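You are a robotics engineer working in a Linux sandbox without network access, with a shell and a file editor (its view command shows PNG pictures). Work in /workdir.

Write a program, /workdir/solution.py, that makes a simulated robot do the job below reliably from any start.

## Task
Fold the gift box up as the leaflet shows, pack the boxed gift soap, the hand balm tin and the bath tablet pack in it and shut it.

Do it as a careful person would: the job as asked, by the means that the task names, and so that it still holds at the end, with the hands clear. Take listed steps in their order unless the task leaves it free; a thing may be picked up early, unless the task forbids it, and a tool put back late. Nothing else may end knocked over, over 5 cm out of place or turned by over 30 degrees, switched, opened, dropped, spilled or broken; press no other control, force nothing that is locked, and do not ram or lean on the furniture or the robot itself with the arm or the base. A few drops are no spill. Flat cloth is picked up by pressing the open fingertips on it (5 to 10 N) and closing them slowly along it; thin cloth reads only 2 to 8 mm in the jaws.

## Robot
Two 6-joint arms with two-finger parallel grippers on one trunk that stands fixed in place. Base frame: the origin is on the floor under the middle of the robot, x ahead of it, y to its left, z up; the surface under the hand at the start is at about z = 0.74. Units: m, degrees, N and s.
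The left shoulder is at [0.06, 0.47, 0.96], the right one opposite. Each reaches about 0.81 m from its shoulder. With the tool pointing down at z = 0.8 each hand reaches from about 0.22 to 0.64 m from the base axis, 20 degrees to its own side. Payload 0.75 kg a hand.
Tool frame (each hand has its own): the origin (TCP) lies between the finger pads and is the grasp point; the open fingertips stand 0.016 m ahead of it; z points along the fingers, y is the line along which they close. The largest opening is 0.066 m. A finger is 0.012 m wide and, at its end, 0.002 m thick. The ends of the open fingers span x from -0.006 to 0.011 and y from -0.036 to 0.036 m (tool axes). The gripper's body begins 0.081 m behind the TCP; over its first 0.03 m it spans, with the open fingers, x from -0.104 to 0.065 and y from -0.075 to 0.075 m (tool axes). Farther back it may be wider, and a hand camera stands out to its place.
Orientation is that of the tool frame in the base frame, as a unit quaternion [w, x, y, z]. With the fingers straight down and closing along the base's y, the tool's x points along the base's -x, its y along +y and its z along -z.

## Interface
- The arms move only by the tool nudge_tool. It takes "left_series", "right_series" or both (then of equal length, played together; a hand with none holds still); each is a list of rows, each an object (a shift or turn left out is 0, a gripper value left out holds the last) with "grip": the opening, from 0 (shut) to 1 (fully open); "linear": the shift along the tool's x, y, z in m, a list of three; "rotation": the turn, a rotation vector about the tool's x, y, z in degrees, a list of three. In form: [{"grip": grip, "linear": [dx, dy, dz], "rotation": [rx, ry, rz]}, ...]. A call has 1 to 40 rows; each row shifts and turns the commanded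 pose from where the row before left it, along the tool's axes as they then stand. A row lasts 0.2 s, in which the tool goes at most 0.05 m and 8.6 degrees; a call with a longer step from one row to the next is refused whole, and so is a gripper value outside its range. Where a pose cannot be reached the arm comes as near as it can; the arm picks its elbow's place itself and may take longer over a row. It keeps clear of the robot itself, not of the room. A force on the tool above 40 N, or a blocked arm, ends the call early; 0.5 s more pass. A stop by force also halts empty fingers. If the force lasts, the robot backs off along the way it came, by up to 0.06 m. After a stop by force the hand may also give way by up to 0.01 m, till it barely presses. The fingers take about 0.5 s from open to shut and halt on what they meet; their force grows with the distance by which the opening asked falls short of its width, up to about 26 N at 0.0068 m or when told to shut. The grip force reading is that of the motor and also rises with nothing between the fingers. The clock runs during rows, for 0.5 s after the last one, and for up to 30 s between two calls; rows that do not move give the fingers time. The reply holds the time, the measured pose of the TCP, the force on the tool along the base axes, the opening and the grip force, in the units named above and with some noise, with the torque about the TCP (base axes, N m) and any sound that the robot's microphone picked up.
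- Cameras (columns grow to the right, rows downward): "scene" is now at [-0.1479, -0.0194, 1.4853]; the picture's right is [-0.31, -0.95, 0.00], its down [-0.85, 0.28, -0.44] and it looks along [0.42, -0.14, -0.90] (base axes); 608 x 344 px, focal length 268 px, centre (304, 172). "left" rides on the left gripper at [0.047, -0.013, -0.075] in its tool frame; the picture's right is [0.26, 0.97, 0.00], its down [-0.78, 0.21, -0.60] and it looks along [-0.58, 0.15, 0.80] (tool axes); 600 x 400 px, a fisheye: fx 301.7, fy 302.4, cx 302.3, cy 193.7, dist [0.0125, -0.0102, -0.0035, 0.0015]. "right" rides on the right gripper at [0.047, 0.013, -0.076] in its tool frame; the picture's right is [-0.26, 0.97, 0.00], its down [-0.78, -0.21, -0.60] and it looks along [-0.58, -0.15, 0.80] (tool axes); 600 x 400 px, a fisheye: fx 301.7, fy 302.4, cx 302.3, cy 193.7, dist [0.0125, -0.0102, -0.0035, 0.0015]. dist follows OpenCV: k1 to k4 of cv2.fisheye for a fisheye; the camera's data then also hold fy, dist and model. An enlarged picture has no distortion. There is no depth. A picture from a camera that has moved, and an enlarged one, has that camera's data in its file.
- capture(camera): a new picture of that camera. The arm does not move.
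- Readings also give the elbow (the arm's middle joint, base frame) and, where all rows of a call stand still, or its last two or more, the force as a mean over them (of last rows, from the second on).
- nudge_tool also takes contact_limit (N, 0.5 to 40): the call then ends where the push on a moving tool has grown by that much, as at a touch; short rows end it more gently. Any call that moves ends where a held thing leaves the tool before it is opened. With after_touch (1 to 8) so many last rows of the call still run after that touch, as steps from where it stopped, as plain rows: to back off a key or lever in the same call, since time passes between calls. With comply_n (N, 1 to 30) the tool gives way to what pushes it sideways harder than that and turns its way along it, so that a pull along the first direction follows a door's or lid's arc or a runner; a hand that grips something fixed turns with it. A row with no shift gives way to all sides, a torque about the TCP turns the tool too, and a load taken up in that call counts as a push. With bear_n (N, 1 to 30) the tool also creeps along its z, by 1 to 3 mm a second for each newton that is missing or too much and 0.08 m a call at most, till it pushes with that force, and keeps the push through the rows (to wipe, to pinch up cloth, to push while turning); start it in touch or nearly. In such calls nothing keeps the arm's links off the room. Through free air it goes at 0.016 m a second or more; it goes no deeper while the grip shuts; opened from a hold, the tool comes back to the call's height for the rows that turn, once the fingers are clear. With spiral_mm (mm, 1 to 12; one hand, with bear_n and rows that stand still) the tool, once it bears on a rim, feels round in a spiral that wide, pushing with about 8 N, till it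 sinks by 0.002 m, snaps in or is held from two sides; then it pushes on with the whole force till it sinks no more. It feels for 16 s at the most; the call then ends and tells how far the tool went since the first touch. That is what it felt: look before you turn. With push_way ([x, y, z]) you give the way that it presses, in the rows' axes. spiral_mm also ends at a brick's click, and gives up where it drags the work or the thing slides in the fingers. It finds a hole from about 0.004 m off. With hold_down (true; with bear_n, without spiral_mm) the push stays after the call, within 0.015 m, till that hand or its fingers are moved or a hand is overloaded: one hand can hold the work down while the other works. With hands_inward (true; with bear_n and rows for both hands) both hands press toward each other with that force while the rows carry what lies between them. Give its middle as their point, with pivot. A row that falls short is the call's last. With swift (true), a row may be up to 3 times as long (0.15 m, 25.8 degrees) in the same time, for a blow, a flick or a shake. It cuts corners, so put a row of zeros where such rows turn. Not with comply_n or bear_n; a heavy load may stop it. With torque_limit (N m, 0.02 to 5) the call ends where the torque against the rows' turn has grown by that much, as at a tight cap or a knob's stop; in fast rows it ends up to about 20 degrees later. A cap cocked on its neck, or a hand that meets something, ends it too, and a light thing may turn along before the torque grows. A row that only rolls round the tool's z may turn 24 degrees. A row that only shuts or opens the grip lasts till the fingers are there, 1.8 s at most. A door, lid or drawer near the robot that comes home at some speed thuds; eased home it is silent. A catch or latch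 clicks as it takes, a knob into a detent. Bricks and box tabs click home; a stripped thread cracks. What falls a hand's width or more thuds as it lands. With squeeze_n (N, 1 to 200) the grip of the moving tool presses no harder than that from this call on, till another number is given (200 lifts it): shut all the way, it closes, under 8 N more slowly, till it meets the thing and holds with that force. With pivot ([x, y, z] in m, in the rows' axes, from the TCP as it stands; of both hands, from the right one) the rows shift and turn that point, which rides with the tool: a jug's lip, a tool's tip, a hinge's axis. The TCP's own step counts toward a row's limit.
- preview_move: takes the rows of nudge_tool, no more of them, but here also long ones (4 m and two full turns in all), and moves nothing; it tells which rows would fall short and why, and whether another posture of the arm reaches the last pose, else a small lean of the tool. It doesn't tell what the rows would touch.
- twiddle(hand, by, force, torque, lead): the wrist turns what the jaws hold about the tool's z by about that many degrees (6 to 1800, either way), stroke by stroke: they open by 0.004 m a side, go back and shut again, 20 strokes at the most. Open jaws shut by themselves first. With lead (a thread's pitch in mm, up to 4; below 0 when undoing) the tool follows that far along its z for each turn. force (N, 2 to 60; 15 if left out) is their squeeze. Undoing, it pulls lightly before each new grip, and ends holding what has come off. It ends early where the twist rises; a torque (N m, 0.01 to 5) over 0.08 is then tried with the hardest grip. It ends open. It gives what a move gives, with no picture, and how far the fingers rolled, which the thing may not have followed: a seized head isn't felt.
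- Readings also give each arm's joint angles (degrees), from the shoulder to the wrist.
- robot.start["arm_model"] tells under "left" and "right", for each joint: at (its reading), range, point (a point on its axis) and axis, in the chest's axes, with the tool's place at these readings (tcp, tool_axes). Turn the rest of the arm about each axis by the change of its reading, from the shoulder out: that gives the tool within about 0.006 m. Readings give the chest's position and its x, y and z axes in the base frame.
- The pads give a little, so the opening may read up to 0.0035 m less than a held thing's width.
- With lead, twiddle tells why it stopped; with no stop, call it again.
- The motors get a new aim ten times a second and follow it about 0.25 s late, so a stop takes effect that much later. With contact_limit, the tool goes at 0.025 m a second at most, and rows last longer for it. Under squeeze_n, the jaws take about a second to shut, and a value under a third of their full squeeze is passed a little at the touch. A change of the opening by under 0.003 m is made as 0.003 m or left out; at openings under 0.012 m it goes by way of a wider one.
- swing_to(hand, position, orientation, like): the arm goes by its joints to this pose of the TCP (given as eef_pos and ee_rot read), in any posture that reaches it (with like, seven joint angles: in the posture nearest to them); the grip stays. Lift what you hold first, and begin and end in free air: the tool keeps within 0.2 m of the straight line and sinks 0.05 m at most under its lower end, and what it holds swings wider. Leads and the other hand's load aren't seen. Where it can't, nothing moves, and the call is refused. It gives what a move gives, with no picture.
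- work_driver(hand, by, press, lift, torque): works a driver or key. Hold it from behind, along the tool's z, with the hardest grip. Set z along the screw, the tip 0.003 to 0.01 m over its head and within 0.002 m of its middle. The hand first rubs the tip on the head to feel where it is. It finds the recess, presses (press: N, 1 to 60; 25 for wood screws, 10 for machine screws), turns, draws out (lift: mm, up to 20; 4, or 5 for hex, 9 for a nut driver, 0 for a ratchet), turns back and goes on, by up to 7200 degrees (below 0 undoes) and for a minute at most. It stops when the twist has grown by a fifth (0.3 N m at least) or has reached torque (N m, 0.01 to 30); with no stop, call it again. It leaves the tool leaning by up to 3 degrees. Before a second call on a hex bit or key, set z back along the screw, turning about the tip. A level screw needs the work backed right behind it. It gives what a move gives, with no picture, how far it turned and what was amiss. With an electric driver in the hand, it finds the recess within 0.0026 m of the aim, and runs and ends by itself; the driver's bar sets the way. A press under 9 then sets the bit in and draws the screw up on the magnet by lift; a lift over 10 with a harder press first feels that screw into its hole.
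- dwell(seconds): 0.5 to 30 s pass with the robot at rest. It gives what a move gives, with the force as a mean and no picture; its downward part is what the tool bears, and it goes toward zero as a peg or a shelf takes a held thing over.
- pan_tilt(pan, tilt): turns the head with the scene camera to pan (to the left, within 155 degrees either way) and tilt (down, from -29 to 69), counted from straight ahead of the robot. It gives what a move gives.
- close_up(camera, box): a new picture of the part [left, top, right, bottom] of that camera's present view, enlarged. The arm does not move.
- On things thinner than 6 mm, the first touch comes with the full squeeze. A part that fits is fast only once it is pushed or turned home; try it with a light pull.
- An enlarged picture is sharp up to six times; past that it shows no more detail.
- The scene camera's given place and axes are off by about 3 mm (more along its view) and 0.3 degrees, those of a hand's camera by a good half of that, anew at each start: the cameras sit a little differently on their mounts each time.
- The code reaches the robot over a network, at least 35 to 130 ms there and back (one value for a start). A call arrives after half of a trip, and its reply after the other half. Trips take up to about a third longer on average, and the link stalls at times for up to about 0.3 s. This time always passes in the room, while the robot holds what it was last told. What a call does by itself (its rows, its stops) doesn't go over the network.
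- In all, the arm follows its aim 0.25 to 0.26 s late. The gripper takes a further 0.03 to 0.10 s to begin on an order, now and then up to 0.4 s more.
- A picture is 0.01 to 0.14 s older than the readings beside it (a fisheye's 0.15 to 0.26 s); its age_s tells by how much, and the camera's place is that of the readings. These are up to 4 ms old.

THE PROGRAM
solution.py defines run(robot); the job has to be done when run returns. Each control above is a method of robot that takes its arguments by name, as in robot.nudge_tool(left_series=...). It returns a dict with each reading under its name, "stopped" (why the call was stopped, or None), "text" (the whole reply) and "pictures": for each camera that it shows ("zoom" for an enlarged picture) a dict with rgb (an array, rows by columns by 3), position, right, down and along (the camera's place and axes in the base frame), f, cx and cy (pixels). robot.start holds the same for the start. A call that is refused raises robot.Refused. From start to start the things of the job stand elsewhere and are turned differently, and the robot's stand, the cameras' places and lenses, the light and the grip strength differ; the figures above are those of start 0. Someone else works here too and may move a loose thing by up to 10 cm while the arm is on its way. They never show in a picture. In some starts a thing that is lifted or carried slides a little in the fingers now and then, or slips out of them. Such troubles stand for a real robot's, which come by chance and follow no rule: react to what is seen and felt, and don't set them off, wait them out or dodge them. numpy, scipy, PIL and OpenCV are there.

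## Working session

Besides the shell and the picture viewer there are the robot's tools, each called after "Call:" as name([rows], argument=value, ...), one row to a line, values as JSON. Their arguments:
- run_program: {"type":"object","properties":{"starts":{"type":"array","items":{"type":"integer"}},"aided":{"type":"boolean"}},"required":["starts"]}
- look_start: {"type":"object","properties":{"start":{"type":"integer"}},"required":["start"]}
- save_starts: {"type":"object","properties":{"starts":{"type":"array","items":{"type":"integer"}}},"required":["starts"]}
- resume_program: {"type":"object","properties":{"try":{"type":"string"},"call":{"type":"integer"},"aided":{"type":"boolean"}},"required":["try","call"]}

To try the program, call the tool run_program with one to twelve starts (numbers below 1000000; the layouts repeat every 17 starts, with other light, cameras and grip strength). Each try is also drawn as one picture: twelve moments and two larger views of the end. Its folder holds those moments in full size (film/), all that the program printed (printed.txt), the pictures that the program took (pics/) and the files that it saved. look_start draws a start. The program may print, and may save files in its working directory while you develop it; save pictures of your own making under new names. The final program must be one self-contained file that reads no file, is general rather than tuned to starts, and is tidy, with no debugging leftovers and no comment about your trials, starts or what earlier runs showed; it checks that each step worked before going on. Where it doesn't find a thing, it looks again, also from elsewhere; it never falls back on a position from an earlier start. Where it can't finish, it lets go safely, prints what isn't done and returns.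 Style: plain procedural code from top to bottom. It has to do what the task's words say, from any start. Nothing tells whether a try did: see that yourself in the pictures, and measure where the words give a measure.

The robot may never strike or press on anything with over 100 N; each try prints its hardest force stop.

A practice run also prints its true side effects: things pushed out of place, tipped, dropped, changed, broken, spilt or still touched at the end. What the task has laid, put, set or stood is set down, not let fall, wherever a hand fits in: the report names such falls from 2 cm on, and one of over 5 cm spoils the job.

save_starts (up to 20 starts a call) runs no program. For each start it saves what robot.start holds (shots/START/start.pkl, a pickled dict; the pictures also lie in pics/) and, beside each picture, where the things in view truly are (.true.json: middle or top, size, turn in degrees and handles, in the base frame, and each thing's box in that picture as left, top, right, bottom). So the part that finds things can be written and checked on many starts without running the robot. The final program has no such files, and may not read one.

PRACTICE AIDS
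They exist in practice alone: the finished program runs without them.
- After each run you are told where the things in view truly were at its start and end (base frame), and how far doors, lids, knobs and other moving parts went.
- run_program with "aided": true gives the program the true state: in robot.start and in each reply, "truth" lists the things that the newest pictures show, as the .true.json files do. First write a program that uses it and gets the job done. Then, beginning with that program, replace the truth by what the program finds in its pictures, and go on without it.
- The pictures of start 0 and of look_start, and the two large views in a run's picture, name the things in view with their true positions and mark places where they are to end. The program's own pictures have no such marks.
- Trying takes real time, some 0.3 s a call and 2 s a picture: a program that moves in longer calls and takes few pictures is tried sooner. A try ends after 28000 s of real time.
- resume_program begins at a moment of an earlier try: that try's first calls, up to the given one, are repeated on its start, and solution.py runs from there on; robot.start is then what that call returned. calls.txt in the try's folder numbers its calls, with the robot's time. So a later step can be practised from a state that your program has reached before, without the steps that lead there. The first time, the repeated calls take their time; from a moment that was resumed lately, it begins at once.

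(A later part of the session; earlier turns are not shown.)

```bash
cd /workdir && cat dev/hands.py dev/model.py
```

```text
# ---------------------------------------------------------------- hand poses, in box-frame terms
OPENING, TIP_EDGE = 66.0, (-1.5, 10.3)    # mm: the jaws' widest gap, and a fingertip's two corners along the tool's x
OWN = {'left': 1.0, 'right': -1.0}        # each hand's own side along y
OTHER = {'left': 'right', 'right': 'left'}
NO_PUSH = np.zeros(3)
SIDES = {1: 'right', -1: 'left'}

# Where a flat panel is caught: a point on its hinge, the ways out to its edge and along it, its length, which way
# round the hand is, the nip in N and how far the hand tilts once the panel stands.
EDGES = {'right': dict(hinge=np.array([86.5, 45, 0]), out=EX, along=EY, length=52.8, flip=-1, nip=12, upright=32),
         'left': dict(hinge=np.array([-86.5, 55, 0]), out=-EX, along=-EY, length=52.8, flip=1, nip=8.5, upright=3),
         'front': dict(hinge=np.array([-55, -81.6, 0]), out=-EY, along=EX, length=113.4, flip=-1, nip=5, upright=0),
         'back': dict(hinge=np.array([-20, 81.6, 0]), out=EY, along=EX, length=251.4, flip=1, nip=5, upright=32)}

# Where the card is held down while the other hand works: hand, x, y, lean and opening.
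HOLDS = {'right': ('right', -30, -30, 30, 50), 'left': ('right', 40, -58, 30, 36),
         'front ear': ('left', 0, 108, 20, 66), 'back ear': ('right', 0, -112, 20, 66),
         'front': ('left', 30, 15, 25, 40), 'lid': ('right', 0, -15, 24, 66)}
SLIDING = {'left': 'front ear', 'right': 'back ear'}


def placed(point, axes, opening, push=NO_PUSH, finger=NO_PUSH, corner=NO_PUSH):
    """The pose that puts the fingertips at a point: between them, or with the pad of the finger that lies toward
    `finger`; with the tip's middle, or with its corner that lies toward `corner`."""
    across = np.sign(axes[:, 1] @ finger) * (opening / 2 + 0.5)
    along = np.mean(TIP_EDGE) + np.sign(axes[:, 0] @ corner) * np.ptp(TIP_EDGE) / 2
    spin = rz(BOX['yaw'])
    return pose(at(*(point - across * axes[:, 1] - along * axes[:, 0])), spin @ axes, opening / OPENING, spin @ push)


def holding(spot, height=2, force=0.0):
    hand, x, y, lean, opening = HOLDS[spot]
    axes = posture(0, lean * OWN[hand], 90 * OWN[hand])
    return placed(np.array([x, y, height]), axes, opening, -force * EZ, corner=OWN[hand] * EY)


def edge_axes(edge, tilt, twist):
    z = -unit(edge['out'] * np.tan(np.radians(8)) + edge['along'] * np.tan(np.radians(tilt)) + EZ)
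    y = unit(np.cross(edge['along'], z)) * edge['flip']
    return turn(np.cross(edge['along'], edge['out']), twist) @ np.c_[np.cross(y, z), y, z]


def catching(edge, gap, height, push=NO_PUSH, tilt=-3, twist=14):
    """One corner of a fingertip beside a flat panel's edge."""
    height += np.ptp(TIP_EDGE) * max(0, cos_sin(tilt)[1])
    point = edge['hinge'] + edge['out'] * (edge['length'] + gap) + EZ * height
    return placed(point, edge_axes(edge, tilt, twist), OPENING, push, edge['out'], -edge['along'])


def carrying(edge, angle, nip=0.0, bend=0.0, depth=9.0):
    """That finger under the panel's end, with the panel at this angle."""
    c, s = cos_sin(angle)
    radial, normal = c * edge['out'] + s * EZ, c * EZ - s * edge['out']
    point = edge['hinge'] + 1.5 * EZ + edge['length'] * radial - 1.5 * normal + 10 * edge['along']
    point -= depth * (EZ if angle < 90 else radial)
    axes = edge_axes(edge, np.interp(angle, [20, 70], [32, edge['upright']]), 0)
    return placed(point, axes, OPENING, bend * normal - nip * radial, edge['out'], edge['along'])


def forking(s, e, angle, opening, force=0.0, height=None, back=1.5):
    """The jaws on both sides of an ear of side s (front e = -1, back e = 1) that stands at this angle."""
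    def ways(a):
        c, n = cos_sin(a)
        return np.array([-s * n, e * c, 0]), np.array([-s * c, -e * n, 0])

    radial, normal = ways(angle)
    z = -unit(EZ - normal * np.tan(np.radians(8)))
    x = unit(np.cross(np.cross(z, ways(max(angle, 2))[0]), z)) * s
    point = np.array([s * 88, e * 78.2, height or np.interp(angle, [45, 110], [13, 32])]) + 45 * radial - back * normal
    return placed(point, np.c_[x, np.cross(z, x), z], opening, force * normal, finger=-normal)


def squaring(s, x, z, force=0.0):
    """A finger outside a side wall."""
    return placed(np.array([s * x, 30, z]), posture(6 * s, 0, -90), 40, -s * force * EX, finger=s * EX)


def astride(y, z, lean, opening, push=NO_PUSH, finger=EY):
    """The jaws across the front wall, over a tab."""
    return placed(np.array([-45, y, z]), posture(0, -lean, 0), opening, push, finger=finger)


def towing(z, opening):
    """The jaws on both faces of the finished front wall."""
    return placed(np.array([0, -78, z]), posture(0, 0, 0), opening)


def rolling(angle):
    """A finger on the inner wall, which points into the box at this angle above the level."""
    c, s = cos_sin(angle)
    y, z = -75 + 34 * c - 2 * s, 54 + 34 * s + 2 * c
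    lean = np.interp(angle, [-70, -15], [0, 25])
    return astride(y, z, lean, 50 if angle > 0 else (y + 84.5) / cos_sin(lean)[0], 4 * np.array([0, s, -c]))


def on_front(x, y, z, lean, opening, force=0.0):
    """Both fingertips on top of the front wall."""
    return placed(np.array([x, y, z]), posture(0, -lean, -90), opening, -force * EZ)


def lid_ways(angle):
    """Along and square to a panel of the lid that points up from the table by this angle."""
    c, s = cos_sin(angle)
    return np.array([0, c, s]), np.array([0, -s, c])


def lid_hinge(back):
    return np.array([0, 81.6, 1.5]) + 52.9 * lid_ways(back)[0]


def lid_slope():
    return BOX['back'] + BOX['lid']


def scooping(angle, lean, depth, opening, pull=0.0):
    """A finger under the end of the straight lid."""
    radial, normal = lid_ways(angle)
    axes = posture(0, lean, 0)
    point = np.array([-10, 81.6, 1.5]) + 251 * radial - 1.5 * normal + depth * axes[:, 2]
    return placed(point, axes, opening, pull * radial, finger=EY)


def on_wing(s, angle, opening, back=0.0):
    """The jaws on both faces of a wing that stands at this angle."""
    along, inward = lid_ways(lid_slope())
    c, n = cos_sin(angle)
    radial, normal = s * c * EX + n * inward, c * inward - s * n * EX
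    z = -unit(along + radial * np.tan(np.radians(np.interp(angle, [10, 90], [0, 35]))))
    point = lid_hinge(BOX['back']) + 82.1 * s * EX + 114 * along + 30 * radial - back * z
    return placed(point, np.c_[np.cross(-normal, z), -normal, z], opening)


def crimping(s, angle, slack=0.0, aside=0.0, below=0.0):
    """One fingertip behind the lid and the other outside a wing that stands at this angle."""
    along, inward = lid_ways(lid_slope())
    c, n = cos_sin(angle)
    hinge = lid_hinge(BOX['back']) + (82.1 + aside) * s * EX + 112 * along - below * inward
    lower = hinge - 30 * s * EX - 1.5 * inward
    upper = hinge + 30 * (s * c * EX + n * inward) + 1.5 * (s * n * EX - c * inward)
    y = unit(lower - upper)
    z = -unit(along + s * np.cross(y, along) * np.interp(angle, [90, 160], [0.2, 0]))
    return placed((upper + lower) / 2, np.c_[np.cross(y, z), y, z], min(np.linalg.norm(upper - lower) + slack, OPENING))


def on_flap(slope, angle, opening, back=0.0):
    """The jaws on both faces of the flap, with the lid at this slope."""
    radial, normal = lid_ways(slope + angle)
    point = lid_hinge(slope - BOX['lid']) + 153.5 * lid_ways(slope)[0] + (20 + back) * radial
    return placed(point, np.c_[-EX, -normal, -radial], opening)


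def behind_lid(slope, gap=0.0, force=0.0, out=132, lean=0):
    """Both fingertips on the outside of the lid, so far out from its hinge."""
    along, inward = lid_ways(slope)
    point = lid_hinge(min(slope - max(BOX['lid'], 0) * (slope < 89), 89)) + out * along - (1.5 + gap) * inward
    axes = posture(0, lean + np.interp(slope, [26, 90, 135, 180], [70, 18, 12, 14]), -90)
    return placed(point, axes, 50, force * inward, corner=inward + 0.01 * EY)


def behind_box(gap, z=42, force=0.0):
    return placed(np.array([0, 84.5 + gap, z]), posture(0, 30, -90), 50, -force * EY, corner=-EY)


def tucking(slope, flap, force=0.0, back=0.0, down=30, weight=0.5):
    """One fingertip on the lid and the other so far down its flap."""
    along, inward = lid_ways(slope)
    radial, normal = lid_ways(slope + flap)
    corner = lid_hinge(88) + 153.5 * along
    upper, lower = corner - 18 * along - 1.5 * inward, corner + down * radial - 1.5 * normal
    y = unit(upper - lower)
    z = np.cross(-EX, y)
    return placed((upper + lower) / 2 - back * z, np.c_[-EX, y, z], np.linalg.norm(upper - lower) - 1,
                  force * normal + weight * inward * (back == 0))


def on_lid(y, z, lean, force=0.0):
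    return placed(np.array([0, y, z]), posture(0, -lean, 0), 46, -force * EZ, finger=EY)


# ---------------------------------------------------------------- the blank
# Box frame: origin under the middle of the floor, x to the right side, y to the lid. Sizes in mm, on the flat blank.
CARD = 3.0


def mirrored(points):
    return [(-x, y) for x, y in reversed(points)]


def both_halves(points):
    return points + mirrored(points)


def blank_panels():
    """name: (parent, hinge point, hinge axis, outline); a positive turn about the axis folds the panel up."""
    panels = {
        'floor': (None, (0, 0), (1, 0), both_halves([(86.5, -81.6), (86.5, 81.6)])),
        'front': ('floor', (0, -81.6), (-1, 0), both_halves([(87.5, -134.6), (87.5, -81.6)])),
        'top': ('front', (0, -134.6), (-1, 0), both_halves([(84, -141.3), (84, -134.6)])),
        'inner': ('top', (0, -141.3), (-1, 0), both_halves([(29, -192), (32, -195), (63, -195), (66, -192),
                                                            (81, -192), (84, -141.3)])),
        'back': ('floor', (0, 81.6), (1, 0), both_halves([(86.5, 81.6), (86.5, 134.5)])),
        'lid': ('back', (0, 134.5), (1, 0), both_halves([(82.3, 134.5), (82.3, 288)])),
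        'flap': ('lid', (0, 288), (1, 0), both_halves([(77.5, 288), (65.7, 333)]))}
    side = [(86.5, -78.5), (139.3, -78.5), (139.3, 78.5), (86.5, 78.5)]
    ear = [(90, 78.5), (137.6, 78.5), (137.6, 118), (128, 138.3), (90, 138.3)]
    wing = [(82.3, 141.5), (92, 143.5), (101.5, 149), (110, 158), (118.5, 172), (126.7, 190.5), (126.7, 264),
            (82.3, 281)]
    for name, s, flip in (('right', 1, list), ('left', -1, mirrored)):
        panels[name] = ('floor', (86.5 * s, 0), (0, -s), flip(side))
        panels[name + ' back ear'] = (name, (0, 78.2), (1, 0), flip(ear))
        panels[name + ' front ear'] = (name, (0, -78.2), (-1, 0), flip([(x, -y) for x, y in reversed(ear)]))
        panels[name + ' wing'] = ('lid', (82.1 * s, 0), (0, -s), flip(wing))
    return panels


PANELS = blank_panels()
BOX = {'x': 0.0, 'y': 0.0, 'yaw': 0.0, **{name: 0.0 for name in PANELS if name != 'floor'}}


def panel_frames(box):
    """name: (turn, shift) that take flat blank coordinates (mm, z from the card's middle) to the base frame (m)."""
    frames = {'floor': (rz(box['yaw']) / 1000, np.array([box['x'], box['y'], TABLE + CARD / 2000]))}
    for name, (parent, point, axis, _) in PANELS.items():
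        if parent:
            spin, shift = frames[parent]
            fold = rx(axis[0] * box[name]) if axis[0] else ry(axis[1] * box[name])
            point = np.array([*point, 0.0])
            frames[name] = (spin @ fold, shift + spin @ (point - fold @ point))
    return frames


def panel_corners(box, z=0.0):
    """name: the panel's corners in the base frame, so many mm off the card's middle."""
    return {name: np.c_[PANELS[name][3], np.full(len(PANELS[name][3]), z)] @ spin.T + shift
            for name, (spin, shift) in panel_frames(box).items()}


def box_outline(box):
    """Points along the edges of all panels."""
    return np.vstack([corners + (np.roll(corners, -1, 0) - corners) * k
                      for corners in panel_corners(box).values() for k in (0, 0.25, 0.5, 0.75)])


def at(x, y, z):
    """A point given in mm in the box frame, in the base frame."""
    return np.array([BOX['x'], BOX['y'], TABLE]) + rz(BOX['yaw']) @ np.array([x, y, z]) / 1000


def in_box(point):
    return rz(-BOX['yaw']) @ (point - at(0, 0, 0)) * 1000


def blank_mask(scale, yaw, size):
    """The flat blank seen from above, in a square picture around the floor's middle."""
    mask = np.zeros((size, size), np.uint8)
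    for _, _, _, outline in PANELS.values():
        points = np.array(outline) @ rz(yaw)[:2, :2].T / 1000 * scale + (size - 1) / 2
        cv2.fillPoly(mask, [np.round(points * 16).astype(np.int32)], 1, shift=4)
    return mask


def blank_rim():
    """Points along the flat blank's outer edge, with their outward directions."""
    mask = cv2.morphologyEx(blank_mask(1000, 0, 801), cv2.MORPH_CLOSE, np.ones((7, 7), np.uint8))
    points, outward = [], []
    for _, _, _, outline in PANELS.values():
        for a, b in zip(np.array(outline, float), np.roll(np.array(outline, float), -1, 0)):
            count = int(np.linalg.norm(b - a) / 6)
            normal = unit([(b - a)[1], -(b - a)[0]])
            for k in range(count):
                point = a + (b - a) * (k + 0.5) / count
                if not any(mask[tuple(np.round(point + normal * d + 400).astype(int)[::-1])] for d in (3, 8)):
                    points.append([*point, CARD / 2])
                    outward.append([*normal, 0])
    return np.array(points), np.array(outward)
```

```bash
cd /workdir && cat dev/steps.py dev/motion.py
```

```text
# ---------------------------------------------------------------- the job, step by step
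def work_zone():
    """Points that the flat blank sweeps on its way to where it is folded."""
    return np.vstack([box_outline(dict(BOX, x=x, y=y, yaw=yaw)) for end in ((0.33, 0.03, 0), (0.41, 0.03, 0))
                      for x, y, yaw in np.linspace(box_place(), end, 8)])


def shift_gift(robot, gift, zone):
    hand, grasp, spot, height = plan_shifting(gift, zone)
    say('shift %s %s %s %s %d' % (gift['name'], hand, grasp, np.round(spot * 1000), height))
    if carry_gift(robot, hand, gift, grasp, spot, gift['yaw'], height, 0):
        gift['place'] = np.r_[spot[:2], gift['place'][2]]
    find_gifts(robot)


def clear_table(robot):
    """Move the gifts out of the blank's way."""
    for _ in range(12):
        zone = work_zone()
        in_the_way = [gift for gift in loose_gifts() if gift_distance(gift, zone).min() < 28]
        if not in_the_way:
            return
        shift_gift(robot, min(in_the_way, key=lambda gift: gift['place'][1]), zone)
        observe(robot)
    raise Trouble('the gifts could not be moved aside')


def fold_sides(robot):
    for name in SIDES.values():
        edge, ears = EDGES[name], (name + ' front ear', name + ' back ear')
        poses = riding('left', catching(edge, 8, 0), catching(edge, 8, 90), catching(edge, 0, 0, tilt=34),
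                       catching(edge, 0, 0, tilt=34, twist=0), carrying(edge, 70), carrying(edge, 158))
        for attempt in range(5):
            prepare(robot, name, poses)
            bend_side(robot, 'left', name, 1.5 * attempt)
            observe(robot, {name: 93, ears[0]: -38, ears[1]: -38})
            if BOX[name] > 82:
                break
        else:
            raise Trouble('the %s side does not stand' % name)


def fold_ears(robot):
    for s, e in ((-1, -1), (1, -1), (1, 1), (-1, 1)):
        spot, hand = ('back ear', 'left') if e > 0 else ('front ear', 'right')
        name = SIDES[s] + ' ' + spot
        poses = riding(hand, *(forking(s, e, a, 24) for a in (-38, 0, 50, 100, 150)), forking(s, e, -38, 48, 0, 100, 25))
        if e > 0:
            poses += riding(hand, squaring(s, 108, 42), squaring(s, 108, 100))
        for attempt in range(4):
            prepare(robot, spot, poses)
            bend_ear(robot, hand, s, e, BOX[name], 150 + 5 * attempt, 5 + 3 * attempt)
            observe(robot, {name: 86, SIDES[s]: 90})
            if BOX[name] > 80:
                break
        else:
            raise Trouble('the %s does not stay in' % name)
        if e > 0:
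            square_side(robot, hand, s)
            observe(robot, {SIDES[s]: 90})


def fold_front(robot):
    edge = EDGES['front']
    poses = riding('right', catching(edge, 8, 0), catching(edge, 0, 0, tilt=34), carrying(edge, 96),
                   astride(-182, 80, 25, 50), rolling(75), rolling(0), rolling(-80), astride(-83.5, 5, 0, 0),
                   astride(-92, 100, 0, 34), on_front(-30, -71, 56, 0, 20), on_front(-30, -71, 100, 0, 20))
    for attempt in range(4):
        prepare(robot, 'front', poses)
        raise_front(robot, 'right', attempt)
        observe(robot, {'front': 43})
        if BOX['front'] > 25:
            break
    else:
        raise Trouble('the front wall does not come up')
    clicks = len(CLICKS)
    for attempt in range(6):
        (roll_again if attempt else roll_inner)(robot, 'right')
        together = seat_tabs(robot, 'right')
        observe(robot, {'front': 90, 'top': 76, 'inner': 103})
        if together and BOX['front'] > 80:
            press_tabs(robot, 'right', min(16 + 2 * attempt, 24))
            observe(robot, {'front': 90, 'top': 90, 'inner': 90})
            if len(CLICKS) >= clicks + 2 and BOX['front'] > 80:
                return
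    raise Trouble('the tabs of the inner wall have not clicked home')


def fold_back(robot):
    edge = EDGES['back']
    poses = riding('left', catching(edge, 8, 0), catching(edge, 0, 0, tilt=34), scooping(9, 48, 22, 66),
                   *(scooping(a, 90 - a, 30, 0) for a in (28, 60, 96)))
    for attempt in range(4):
        prepare(robot, 'lid', poses)
        raise_back(robot, 'left', attempt)
        observe(robot, {'back': 37, 'lid': 0})
        if lid_slope() > 20:
            return
    raise Trouble('the back wall does not come up')


def fold_wings(robot):
    for s, side in SIDES.items():
        name, crimps = side + ' wing', 0
        for _ in range(6):
            if BOX[name] < 55:
                prepare(robot, 'lid', riding('left', on_wing(s, 0, 40, 55), *(on_wing(s, a, 0) for a in (0, 45, 90, 128))))
                bend_wing(robot, 'left', s)
                observe(robot, {name: 73, 'back': BOX['back'], 'lid': BOX['lid']})
            else:
                prepare(robot, 'lid', riding('left', crimping(s, 73, 14, 55, 16), crimping(s, 90, 14, 55, 16),
                                             *(crimping(s, a) for a in (73, 120, 170))))
                crimp_wing(robot, 'left', s, min(166 + 5 * crimps, 176), 4 + 3 * crimps)
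                observe(robot, {name: 96, 'back': BOX['back'], 'lid': BOX['lid']})
                crimps += 1
                if BOX[name] > 90:
                    break
        else:
            raise Trouble('the %s does not stay in' % name)


def fold_flap(robot):
    for _ in range(4):
        prepare(robot, 'lid', riding('left', on_flap(lid_slope(), 0, 40, 45), on_flap(lid_slope(), 0, 0),
                                     on_flap(25, 70, 0), on_flap(15, 135, 0)))
        bend_flap(robot, 'left')
        observe(robot, {'flap': 77, 'back': BOX['back'] - 6, 'lid': BOX['lid']})
        if BOX['flap'] > 58:
            return
    raise Trouble('the flap does not stay bent')


def closing_poses():
    slope = lid_slope()
    return (riding('left', behind_lid(slope, 12, out=205), *(behind_lid(a) for a in (slope, 60, 90, 120, 150)),
                   behind_lid(152, 0, 0, 75, 40), behind_box(15, 115), behind_box(0))
            + riding('right', on_front(0, -77, 58, 50, 50), on_front(0, -150, 100, 50, 50), tucking(152, 77, back=50),
                     tucking(159, 113), on_lid(-55, 56, 5), on_lid(-55, 100, 5)))


def pack_gifts(robot):
    poses = closing_poses()
    for x, y, lean in GIFT_SEATS.values():
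        poses += riding('right', *(gripping(at(x, y, 0), BOX['yaw'], (0, 5 - lean, 0), z, 0) for z in (15, 92)))
    release(robot)
    make_room(robot, poses)
    for gift in GIFTS.values():
        for _ in range(10):
            observe(robot)
            find_gifts(robot)
            if gift['packed']:
                break
            room, grasp, place, yaw = plan_packing(gift)
            say('pack %s %.0f %s' % (gift['name'], room, grasp))
            if room < 1:
                shift_gift(robot, gift, box_outline(BOX))
            elif carry_gift(robot, 'right', gift, grasp, place, yaw, 92, CARD):
                gift.update(place=np.r_[place[:2], gift['place'][2]], yaw=yaw)
        else:
            raise Trouble('the %s is not in the box' % gift['name'])


def shut_lid(robot):
    for _ in range(3):
        push_lid_over(robot)
        observe(robot, {'back': 89, 'lid': 62, 'flap': BOX['flap']})
        tuck_flap(robot)
        observe(robot, {'back': 88, 'lid': 92, 'flap': 88})
        if lid_slope() > 176:
            return
    raise Trouble('the lid is not shut')


STEPS = (('clearing the table', clear_table), ('folding the sides', fold_sides), ('folding the ears', fold_ears),
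         ('folding the front wall', fold_front), ('raising the back wall', fold_back), ('bending the wings', fold_wings),
         ('bending the flap', fold_flap), ('packing the gifts', pack_gifts), ('shutting the lid', shut_lid))


# ---------------------------------------------------------------- moving the arms
FRICTION = np.array([0.29, 0.62, 0.50, 0.15, 0.15, 0.33])    # degrees by which a moving joint trails
STIFFNESS = np.radians([84., 265., 227., 40., 70., 10.4])    # N m for each degree of a joint's give
ROW_SHIFT, ROW_TURN = 0.048, 8.3
TABLE = 0.74
ARM = {hand: {'offset': np.zeros(6), 'drag': np.zeros(6), 'trim': np.zeros(6)} for hand in HANDS}
LAST = {}
CLICKS = []


class Trouble(Exception):
    pass


def sag(hand, q):
    """Degrees by which gravity pulls each joint past its command."""
    elbow, wrist, _, axes = links(hand, q)
    m = MIRROR[hand]
    out = rz(m * q[0])[:, 0]
    fore = rz(m * q[0]) @ ry(q[1] + q[2] - 90)
    a, b, c = (elbow - shoulder(hand)) @ out, (wrist - elbow) @ out, 0.1 * axes[:, 2] @ out
    g = np.cross(0.1 * axes[:, 2], -EZ)
    return np.array([0, 2.2 * a + 1.3 * b + 1.35 * c + 0.24, 1.03 * b + 0.57 * c + 0.33,
                     8.3 * m * g @ fore[:, 0], 3.7 * g @ (fore @ rx(m * q[3]))[:, 1], 0])


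def note(reply):
    LAST.clear()
    LAST.update(reply)
    for hand in HANDS:
        ARM[hand]['q'] = read_joints(hand, reply)
    for sounds in re.findall(r'heard: (.*)', reply['text']):
        CLICKS.extend([reply['time_s']] * sounds.count('click'))
    return reply


def wait(robot, seconds):
    note(robot.dwell(seconds=seconds))


def where(hand):
    """True fingertip and tool axes."""
    return forward(hand, ARM[hand]['q'] + ARM[hand]['offset'])


def pose(tip, axes, grip=None, push=(0, 0, 0)):
    """Where the fingertips are to be, the opening (0 to 1, None keeps it) and the force that they are to exert."""
    return np.array(tip, float), axes, grip, np.array(push, float)


def goal(hand):
    """The pose that the hand was last sent to."""
    return ARM[hand]['goal']


def levers(hand, q):
    """How the fingertip moves with each joint, in m a radian."""
    tip = forward(hand, q)[0]
    return np.array([(forward(hand, q + 0.01 * e)[0] - tip) / np.radians(0.01) for e in np.eye(6)])


def felt(hand):
    """The force that the fingertips exert, judged from how far the joints give."""
    arm = ARM[hand]
    give = inverse(hand, *arm['command']) + sag(hand, arm['q']) - arm['q'] - 0.7 * FRICTION * arm['drag']
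    per_newton = levers(hand, arm['q']) / STIFFNESS[:, None]
    return np.linalg.lstsq(per_newton / FRICTION[:, None], give / FRICTION, rcond=None)[0]


def joints_for(hand, tip, axes):
    q = inverse(hand, tip, axes)
    if q is None or np.any(q < LOW - 4) or np.any(q > HIGH + 2):
        raise Trouble('the %s hand cannot reach %s %s' % (hand, np.round(tip, 3).tolist(), q))
    return q - ARM[hand]['offset']


def swing(robot, hand, tip, axes):
    arm = ARM[hand]
    q = joints_for(hand, tip, axes)
    arm.update(drag=np.sign(q - arm['q']), aim=q, trim=np.zeros(6))
    arm['goal'] = pose(tip, axes, arm['goal'][2] if 'goal' in arm else 1.0)
    command = q - sag(hand, q) + FRICTION * arm['drag']
    tip, axes = arm['command'] = forward(hand, command)
    note(robot.swing_to(hand=hand, position=(tip - TCP_TO_TIP * axes[:, 2]).tolist(), orientation=to_quat(axes),
                        like=np.insert(command, 2, 0.0).tolist()))


def rows_to(hand, tip, axes, count):
    """Rows that take the hand's command to this pose."""
    tip0, axes0 = ARM[hand]['command']
    shift = (tip - TCP_TO_TIP * axes[:, 2]) - (tip0 - TCP_TO_TIP * axes0[:, 2])
    spin = rotvec(axes0.T @ axes)
    ARM[hand]['command'] = (tip, axes)
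    return [{'linear': ((axes0 @ from_rotvec(spin * k / count)).T @ shift / count).tolist(),
             'rotation': (spin / count).tolist(), 'grip': float(goal(hand)[2])} for k in range(count)]


def take_stock(hand):
    """After a stop the hand's command is the pose that it reads."""
    arm = ARM[hand]
    arm.update(command=forward(hand, arm['q']), aim=arm['q'], drag=np.zeros(6), trim=np.zeros(6),
               goal=pose(*where(hand), goal(hand)[2]))


def play(robot, options=None, carrying=False, **paths):
    """Follow poses, one a row, leading each joint by its friction, its sag and its give under the push."""
    series, reached = {hand: [] for hand in paths}, []
    for k in range(max(len(path) for path in paths.values())):
        commands, count = {}, 1
        for hand, path in paths.items():
            arm = ARM[hand]
            tip, axes, grip, push = path[min(k, len(path) - 1)]
            q = joints_for(hand, tip, axes)
            aim = q + (levers(hand, q) @ push / STIFFNESS if push.any() else 0)
            arm['drag'] = np.clip(arm['drag'] + (q - arm['aim']) / 0.1, -1, 1)
            arm['aim'], arm['goal'] = q, (tip, axes, goal(hand)[2] if grip is None else grip, push)
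            tip, axes = commands[hand] = forward(hand, aim - sag(hand, q) + FRICTION * arm['drag'] + arm['trim'])
            tip0, axes0 = arm['command']
            shift = np.linalg.norm(tip - tip0 - TCP_TO_TIP * (axes[:, 2] - axes0[:, 2]))
            count = max(count, int(np.ceil(max(shift / ROW_SHIFT, np.linalg.norm(rotvec(axes0.T @ axes)) / ROW_TURN))))
        for hand in paths:
            series[hand] += rows_to(hand, *commands[hand], count)
        reached += [k] * count
    for first in range(0, len(reached), 40):
        rows = {hand + '_series': rows[first:first + 40] for hand, rows in series.items()}
        stopped = note(robot.nudge_tool(**rows, **(options or {})))['stopped']
        if stopped:
            for hand in paths:
                take_stock(hand)
            row = re.search(r'row (\d+)', stopped)
            if carrying or 'left the tool' not in stopped or not row:
                raise Trouble(stopped)
            # Card that gives way between the jaws reads as a lost load: go on from that row.
            k = reached[min(first + int(row[1]), len(reached)) - 1]
            return play(robot, options, **{hand: path[min(k, len(path) - 1):] for hand, path in paths.items()})


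def line(start, end, step=0.03, spin=7.0):
    """Poses along the straight way between two poses."""
    way = rotvec(start[1].T @ end[1])
    count = max(1, int(np.ceil(max(np.linalg.norm(end[0] - start[0]) / step, np.linalg.norm(way) / spin,
                                   np.linalg.norm((end[3] - start[3]) * [1, 1, 0.4]) / 2.0))))
    return [(start[0] + (end[0] - start[0]) * k / count, start[1] @ from_rotvec(way * k / count), end[2],
             start[3] + (end[3] - start[3]) * k / count) for k in range(1, count + 1)]


def route(hand, poses, step=0.03, spin=7.0):
    path = [goal(hand)]
    for target in poses:
        path += line(path[-1], pose(*target), step, spin)
    return path[1:]


def move(robot, hand, *poses, step=0.03, carrying=False, **options):
    play(robot, options, carrying, **{hand: route(hand, poses, step)})


def settle(robot, hand, within=0.001):
    """In free air, take out what is left between the hand and its goal."""
    arm = ARM[hand]
    for _ in range(3):
        if np.linalg.norm(where(hand)[0] - goal(hand)[0]) < within:
            break
        miss = arm['aim'] - arm['q']
        arm['trim'] = np.clip(arm['trim'] + np.where(miss * arm['drag'] > 0, miss, 0), -0.4, 0.4)
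        arm['drag'] = np.where(np.abs(miss) > 0.08, np.sign(miss), arm['drag'])
        play(robot, **{hand: [goal(hand)]})


def insist(robot, hand, way, most, within=0.0015):
    """Push harder along this way, up to so many newtons, till the fingertips have got to their goal."""
    for _ in range(4):
        tip, axes, grip, push = goal(hand)
        short = (tip - where(hand)[0]) @ way
        if abs(short) < within or (short > 0 and push @ way >= most - 0.1):
            break
        give = np.radians(1) * np.sum((levers(hand, ARM[hand]['q']) @ way) ** 2 / STIFFNESS)
        move(robot, hand, (tip, axes, grip, push + way * min(short / give, most - push @ way)))
    return goal(hand)[3] @ way
```

```bash
cd /workdir && dev/lg 061 10 "==== bending the wings" | cut -c1-260 | head -70
```

```text
==== bending the wings 640.7
wing bent 652 l(62,183,132) e(0,-1,1) f(7,-4,-2) o0 D=-1
OBS 664 B=34   
wing bent 674 l(59,201,115) e(-2,-3,0) f(5,-2,-1) o2 rw=126 D=5
OBS 686 B=36   
plan 2 -> 22 at [370.  30.   0.] 686 
towed 702 r(4,-79,30) e(-1,-1,0) f(0,1,-4) o9 box=371,26,4 y0 t1 I=90
OBS 707 box=372,27,1 y0 D=-2 rw=72 B=34 | moved (2,-1,0)
cornered 719 l(75,213,99) e(0,0,0) f(7,1,-4) o58 
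crimped 723 l(64,221,98) e(7,2,4) f(9,-1,-1) o11 rw=161
wing bent 744 l(-69,214,111) e(-4,1,0) f(-11,5,2) o2 box=373,28,1 y0 lw=127 P=-6 D=2
OBS 756 box=373,27,1 y0 rb=86 B=38 D=-2   
plan 9 -> 22 at [390.  10.   0.] 756 
OBS 764 P=-1   
towed 769 r(5,-77,30) e(1,1,0) f(7,11,-2) o9 box=393,9,2 y0 T=89 I=91 B=37
OBS 774 box=393,9,1 y0 lw=73 rw=93 T=88 | moved (3,1,0)
cornered 786 l(-70,210,112) e(-1,2,1) f(-9,7,-2) o57 box=407,3,1 y-9 B=35
crimped 790 l(-48,214,100) e(0,0,0) f(-6,2,3) o10 lw=84
OBS 801 D=-1    | moved (14,-6,-9)
cornered 807 l(-65,208,110) e(1,-1,1) f(-2,0,-4) o55 lw=74 D=-2
crimped 810 l(-46,216,97) e(2,0,0) f(-7,-1,2) o8 
OBS 824 box=406,4,1 y-9 rb=85 B=20   
cornered 830 l(-67,234,70) e(2,0,1) f(-2,0,-3) o58 box=408,3,1 y-10 lw=59
crimped 834 l(-47,238,54) e(1,0,0) f(-5,-1,3) o4 
OBS 851 box=407,3,1 y-10 B=6   
  !! stopped in row 6 (left hand): the force on the tool passed its limit at 53 N (the readings are from after the stop); the commanded pose is now the measured one
TROUBLE stopped in row 6 (left hand): the force on the tool passed its limit at 53 N (the readings are from after the stop); the commanded pose is now the measured one
```

```bash
cd /workdir && dev/lg 061 5 "==== bending the wings" | cut -c1-200 | head -40; echo; dev/lg 061 15 "==== bending the wings" | cut -c1-200 | head -40; echo; dev/lg 061 1 "==== folding the front" | cut -c1-200 | tail -14; echo; dev/lg 061 13 "==== folding the front" | cut -c1-200 | tail -14; cat dev/dbg.py dev/aided.py
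```

```text
==== bending the wings 697.6
plan 10 -> 18 at [350.  80.  -8.] 698 
OBS 713 box=370,-6,1 y0   
towed 720 r(4,-80,30) e(-1,-2,0) f(-5,-10,0) o9 box=356,74,3 y-8 t1 I=90
OBS 726 box=356,73,1 y-8 B=36 | moved (0,-2,0)
OBS 733 box=356,75,1 y-8 T=89    | moved (0,2,0)
wing bent 743 l(63,199,121) e(1,-1,2) f(9,-3,-2) o2 box=356,74,1 y-8 rw=128 D=6
OBS 754 box=356,75,1 y-8 B=38   
plan -5 -> 22 at [350.  10.   0.] 754 
OBS 764 box=356,74,1 y-8   
towed 770 r(4,-77,28) e(-1,1,-2) f(6,9,-3) o9 box=358,7,2 y0
OBS 775 box=358,7,1 y0 D=-2 rw=73 | moved (2,2,0)
cornered 788 l(76,208,104) e(1,0,-1) f(8,-1,-6) o58 
  !! stopped in row 13 (left hand): the held thing left the tool; the commanded pose is now the measured one
  !! stopped in row 1 (left hand): the held thing left the tool; the commanded pose is now the measured one
crimped 794 l(63,218,104) e(6,5,3) f(3,3,0) o14 box=357,8,1 y1 rw=154
OBS 804 box=356,8,1 y1 B=39 D=-1    | moved (-2,1,1)
plan 12 -> 22 at [360.  30.  -4.] 804 
towed 819 r(3,-79,30) e(-1,-1,0) f(-4,-9,1) o9 box=370,25,2 y-4 I=92 B=37
OBS 824 box=370,25,1 y-4 rw=94 | moved (4,0,0)
OBS 831 box=371,27,1 y-4 T=88    | moved (1,2,0)
wing bent 842 l(-69,205,119) e(-3,-1,0) f(-11,3,2) o2 lw=128 P=-6 D=4
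OBS 853 box=372,27,1 y-5 B=39 D=-2   
cornered 859 l(-65,207,118) e(0,4,2) f(-7,7,-1) o52 box=385,17,1 y-14 lw=83 B=35
crimped 862 l(-48,211,105) e(0,1,0) f(-8,0,3) o10 lw=86 D=-1 lb=84 P=-1
OBS 873 B=30    | moved (13,-10,-9)
cornered 879 l(-64,220,98) e(2,2,0) f(-5,3,-3) o54 box=387,15,1 y-16 lw=129
crimped 882 l(-48,223,85) e(0,-1,1) f(-5,-1,2) o8 lw=74 D=-2
OBS 896 box=386,16,1 y-16 B=14    | moved (1,-1,-2)
plan 7 -> 14 at [390.  20.  -4.] 896 
OBS 910 box=385,17,1 y-16   
towed 917 r(5,-77,31) e(0,1,1) f(5,8,-2) o9 box=400,16,2 y-5 t1
OBS 923 box=399,15,1 y-5 lw=59 | moved (3,0,-1)
plan 8 -> 14 at [390.  20.  -4.] 923 
towed 941 r(5,-79,31) e(0,-1,1) f(-6,-8,1) o9 box=400,14,2 y-4 I=93 B=15
OBS 947 box=399,13,1 y-4 | moved (3,-2,0)
OBS 954 box=400,15,1 y-4 T=87    | moved (1,2,0)
cornered 961 l(-76,240,57) e(-3,1,3) f(-2,-1,-4) o61 box=405,12,1 y-7 D=-3
crimped 964 l(-31,241,54) e(17,-1,15) f(6,-4,21) o5 P=1
OBS 982 box=404,13,1 y-7 B=2    | moved (4,-2,-3)

==== bending the wings 661.1
wing bent 672 l(62,184,131) e(0,0,0) f(7,-3,-2) o0 D=-1
OBS 683 B=34   
wing bent 693 l(62,201,115) e(0,-3,1) f(8,-3,-3) o2 box=386,50,1 y-4 rw=128 D=4
OBS 705 B=37   
cornered 710 l(72,201,113) e(1,0,-2) f(10,0,-4) o53 rw=87 D=-1
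crimped 714 l(62,209,110) e(5,2,2) f(11,-1,0) o11 box=386,51,1 y-3 rw=162
OBS 724 box=385,51,1 y-3 B=38   
wing bent 734 l(-67,201,123) e(-1,-2,1) f(-8,2,1) o2 lw=127 D=6
OBS 746 box=386,51,1 y-3   
cornered 751 l(-67,192,126) e(-2,-1,1) f(-4,2,-5) o52 box=386,51,1 y-4 lw=132 D=18 lb=85
crimped 755 l(-48,200,116) e(1,0,1) f(-6,-1,0) o10 lw=75 D=12
OBS 765 rb=85 B=14   
cornered 771 l(-70,226,82) e(0,0,1) f(-5,3,-4) o57 box=390,44,1 y-4 lw=136
crimped 775 l(-46,232,68) e(2,0,0) f(-2,-1,2) o8 lw=76 D=11
OBS 789 box=390,45,1 y-4 B=0 D=7    | moved (4,-6,0)
  !! stopped in row 6 (left hand): the force on the tool passed its limit at 49 N (the readings are from after the stop); the commanded pose is now the measured one
TROUBLE stopped in row 6 (left hand): the force on the tool passed its limit at 49 N (the readings are from after the stop); the commanded pose is now the measured one

==== folding the front wall 509.3
OBS 520 box=384,34,1 y-4 | moved (0,-2,0)
nipped -0.1 527 r(-45,-163,5) e(1,0,1) f(-2,-10,10) o66 
rolled 530 r(-53,-162,10) e(1,0,0) f(-7,-13,3) o66 T=1 F=3
wall up 534 r(-54,-40,103) e(2,0,2) f(-5,-12,1) o66 R=90 I=7 T=8 lf=90 rf=90 L=90 F=90
OBS 539 rf=86 F=42 lf=86 T=1 I=1
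pushed 545 r(-41,-108,77) e(-1,0,0) f(-4,-8,0) o50 box=385,34,1 y-4 I=3 T=4 lf=89 F=87 rf=89
rolled 551 r(-39,-74,25) e(2,3,4) f(3,10,2) o20 T=97 I=63 F=89
squeezed 556 r(-37,-78,13) e(3,5,4) f(6,14,-1) o8 F=90 I=110 T=70
  !! heard: click, click
drawn 559 r(-37,-78,12) e(3,5,3) f(5,13,11) o9 I=100 T=81
  !! stopped in row 2 (right hand): the force on the tool passed its limit at 40 N (the readings are from after the stop); the commanded pose is now the measured one
TROUBLE stopped in row 2 (right hand): the force on the tool passed its limit at 40 N (the readings are from after the stop); the commanded pose is now the measured one

pushed 477 r(-41,-107,77) e(0,1,0) f(-4,-8,1) o50 box=384,41,1 y-3 I=3 T=4 lf=90 F=88 rf=90
rolled 482 r(-39,-73,26) e(2,3,5) f(0,6,2) o19 T=97 I=61 F=90
squeezed 487 r(-38,-78,14) e(3,5,5) f(5,10,0) o8 box=385,42,1 y-3 I=110 T=70
drawn 490 r(-38,-78,14) e(3,5,5) f(5,11,15) o8 I=108 T=72
opened 492 r(-41,-78,2) e(-1,-4,-7) f(-4,-9,3) o34 T=70
OBS 496  | moved (1,2,0)
pressed 506 r(-31,-76,57) e(-1,-1,1) f(-1,-1,19) o20 
OBS 510 box=385,41,1 y-3
pushed 515 r(-40,-56,56) e(1,0,1) f(-4,-9,4) o66 
rolled 518 r(-39,-80,21) e(1,-4,1) f(-4,-2,-2) o18 box=385,43,1 y-4 I=107
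squeezed 523 r(-38,-78,9) e(2,5,0) f(6,13,0) o8 box=385,42,1 y-4 I=110
drawn 527 r(-38,-78,8) e(2,5,-1) f(8,17,8) o9 I=106 T=74
  !! stopped in row 2 (right hand): the force on the tool passed its limit at 40 N (the readings are from after the stop); the commanded pose is now the measured one
TROUBLE stopped in row 2 (right hand): the force on the tool passed its limit at 40 N (the readings are from after the stop); the commanded pose is now the measured one


import pickle, base64, os
np.set_printoptions(precision=1, suppress=True, linewidth=220)
DRY=bool(os.environ.get('DRY'))
ANG = {}; CAM={}; GAUGE={}; OUT=[]; DATA=[]
SHORT = {'left side':'L','right side':'R','left front ear':'lf','right front ear':'rf','left back ear':'lb','right back ear':'rb','front wall':'F','wall top':'T','inner wall':'I','back wall':'B','lid':'D','lid flap':'P','left lid wing':'lw','right lid wing':'rw'}
def truth():
    out=[]
    for t in LAST.get('truth',[]):
        n=t['name'][9:]
        if n in SHORT and 'now' in t:
            if abs(t['now']-ANG.get(n,0))>=.9: out.append('%s=%.0f'%(SHORT[n],t['now'])); ANG[n]=t['now']
        if t['name']=='gift box':
            b=(t['centre'],t['yaw'],t['tilt'])
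            if b!=ANG.get('box'): out.append('box=%.0f,%.0f,%.0f y%.0f t%.0f'%(*np.array(b[0])*1000-[0,0,740],b[1],b[2])); ANG['box']=b
    return ' '.join(out)
B=at; inB=in_box
def tool(a,b,c): return posture(a,b,c,BOX['yaw'])
def F(x,y,z): return rz(BOX['yaw'])@np.array([x,y,z],float)
def log(*a):
    OUT.append(' '.join(str(x) for x in a)); open('out.txt','w').write('\n'.join(OUT)+'\n')
def iv(v): return '(%s)'%','.join('%.0f'%(x+0) for x in np.round(v)+0)
def say(tag,*hands):
    s='%s t=%.1f '%(tag,LAST['time_s'])
    for h in hands:
        s+='%s%s e%s f%s o%.0f '%(h[0],iv(inB(where(h)[0])),iv(rz(-BOX['yaw'])@(where(h)[0]-goal(h)[0])*1000),iv(rz(-BOX['yaw'])@LAST[h+'_contact_force']),LAST[h+'_opening']*1000)
    log(s+truth())
def snap(robot,x=0,y=0,z=30,size=130):
    c=SCENE['view']; d=B(x,y,z)-c['position']; k=c['f']/(d@c['along'])
    u,v=c['cx']+k*d@c['right'],c['cy']+k*d@c['down']; w=size/1000*k
    robot.close_up(camera='scene',box=[int(u-w*1.5),int(v-w*.85),int(u+w*1.5),int(v+w*.85)])
KEEP=['ARM','BOX','MOUNT','ANG','GAUGE','GIFTS','HELD']
def save_room():
    pickle.dump((ROOM,{a:b for a,b in SCENE['view'].items() if a not in('rgb','light','green','warm')}),open('room.pkl','wb'))
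def save_state():
    pickle.dump((LAST['time_s'],{k:globals()[k] for k in KEEP if k in globals()}),open('states.pkl','ab'))
def load_state(robot):
    import zlib
    for k,v in pickle.loads(zlib.decompress(base64.b64decode(STATE))).items(): globals()[k].update(v)
    for k in ROOM: ROOM[k]=ROOM[k].astype('f4')
    save_room()
    for h in HANDS: ARM[h].setdefault('goal',pose(*forward(h,ARM[h]['aim']+ARM[h]['offset']),1.0))
    if 'left_eef_pos' in robot.start and not DRY: note(robot.start)
    elif not DRY: note(robot.dwell(seconds=.5))
    else: robot.load(ARM); note(robot.dwell(seconds=.5))
_note=note
STD=('time_s','left_','right_','chest','head pan','left joints allow','right joints allow','stops so far')
def note(reply):
    extra=[l for l in reply['text'].split('\n') if l and not l.startswith(STD)]
    if extra: log('  !! '+' | '.join(extra)[:400])
    _note(reply)
    if not DRY: save_state()
    return reply
def ang(k):
    if DRY: return -35
    for t in LAST.get('truth',[]):
        if SHORT.get(t['name'][9:])==k: return t['now']
    return ANG.get({v:n for n,v in SHORT.items()}[k],0)
def true_box():
    for t in LAST.get('truth',[]):
        if t['name']=='gift box': return np.array([t['centre'][0],t['centre'][1],t['yaw']])
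def follow_truth():
    t=true_box()
    if t is None: return
    if 'd' not in GAUGE: GAUGE['d']=np.array([BOX['x'],BOX['y'],BOX['yaw']])-t
    BOX['x'],BOX['y'],BOX['yaw']=t+GAUGE['d']


def slim(v): return {a:b for a,b in v.items() if a not in('light','green','warm')}
TRUE={'soap':'boxed gift soap','tin':'hand balm tin','tablets':'bath tablet pack'}
LONG={'right':'right side','left':'left side','front':'front wall','top':'wall top','inner':'inner wall','back':'back wall','flap':'lid flap','right wing':'right lid wing','left wing':'left lid wing'}
def true_angles(): return {n:ANG.get(LONG.get(n,n),0.0) for n in PANELS if n!='floor'}
def record(kind,view,**more):
    pickle.dump(dict(kind=kind,t=LAST['time_s'],view=slim(view),MOUNT=MOUNT,offsets={h:ARM[h]['offset'] for h in HANDS},q={h:ARM[h]['q'] for h in HANDS},open={h:LAST[h+'_opening'] for h in HANDS},truth=LAST.get('truth'),**more),open('obs_%04d_%s.pkl'%(LAST['time_s'],kind),'wb'))
def aided_observe(robot, expected={}):
    before=dict(BOX); BOX.update(expected)
    if DRY: return
    pts=np.vstack([box_outline(before),box_outline(BOX)])
    view=zoom(robot,SCENE['view'],pts,8)
    prior=dict(BOX); s=truth(); follow_truth(); seen=[t['name'][9:] for t in LAST['truth']]
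    for n in ('lid','flap','left wing','right wing','left front ear','right front ear','left back ear','right back ear'):
        if LONG.get(n,n) not in seen and (BOX['back']>10 or true_angles()['back']>10 if 'ear' not in n else BOX['front']<60 and BOX['right']>20):
            zoom(robot,SCENE['view'],panel_corners(BOX)[n],3); s+=' '+truth(); seen+=[t['name'][9:] for t in LAST['truth']]
    BOX.update(true_angles())
    record('box',view,before=before,prior=prior,expected=expected,true=dict(BOX),seen=seen)
    log('OBS t=%.1f %s | moved %s'%(LAST['time_s'],s,iv([1000*(BOX['x']-prior['x']),1000*(BOX['y']-prior['y']),BOX['yaw']-prior['yaw']])))
    save_state()
def true_gift(g):
    for t in LAST.get('truth',[]):
        if t['name']==TRUE[g['name']]:
            g['place']=np.array(t['centre'])+np.r_[GAUGE['d'][:2],.01]
            g['yaw']=0. if g['name']=='tin' else g['yaw']+(t['yaw']-g['yaw']+90)%180-90
            if t['tilt']>5: log('TILT',t)
def aided_find_gifts(robot):
    if not DRY:
        view=zoom(robot,SCENE['view'],[(x,y,TABLE) for x,_ in GIFT_AREA for _,y in GIFT_AREA],0)
        record('gifts',view,d=GAUGE['d'],BOX=dict(BOX))
    for n in GIFT_SIZES:
        g=GIFTS.setdefault(n,dict(name=n,yaw=0.,packed=False))
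        if not DRY: true_gift(g)
        g['packed']=bool(BOX['front']>45 and np.all(np.abs(in_box(g['place'])[:2])<70))
    if not DRY: log('GIFTS',*['%s%s%.0f'%(n,iv(in_box(g['place']))if g['packed'] else iv(g['place']*1000),g['yaw']) for n,g in GIFTS.items()]); save_state()
def aided_sight_gift(robot,hand,gift):
    if DRY: return True
    view=look(robot,hand); old=dict(gift); true_gift(gift)
    record('hand',view,gift=dict(gift),old=old)
    sc,p,y=find_gift(view,gift['name'],gift['place'][:2]-.07,gift['place'][:2]+.07)
    log('SIGHT %s %.2f %s dyaw %.0f moved %s'%(gift['name'],sc,iv(1000*(p-gift['place'])),(y-gift['yaw']+90)%180-90,iv(1000*(gift['place']-old['place']))))
    return np.linalg.norm(gift['place']-old['place'])<.03
if AIDED: observe,find_gifts,sight_gift=aided_observe,aided_find_gifts,aided_sight_gift
```

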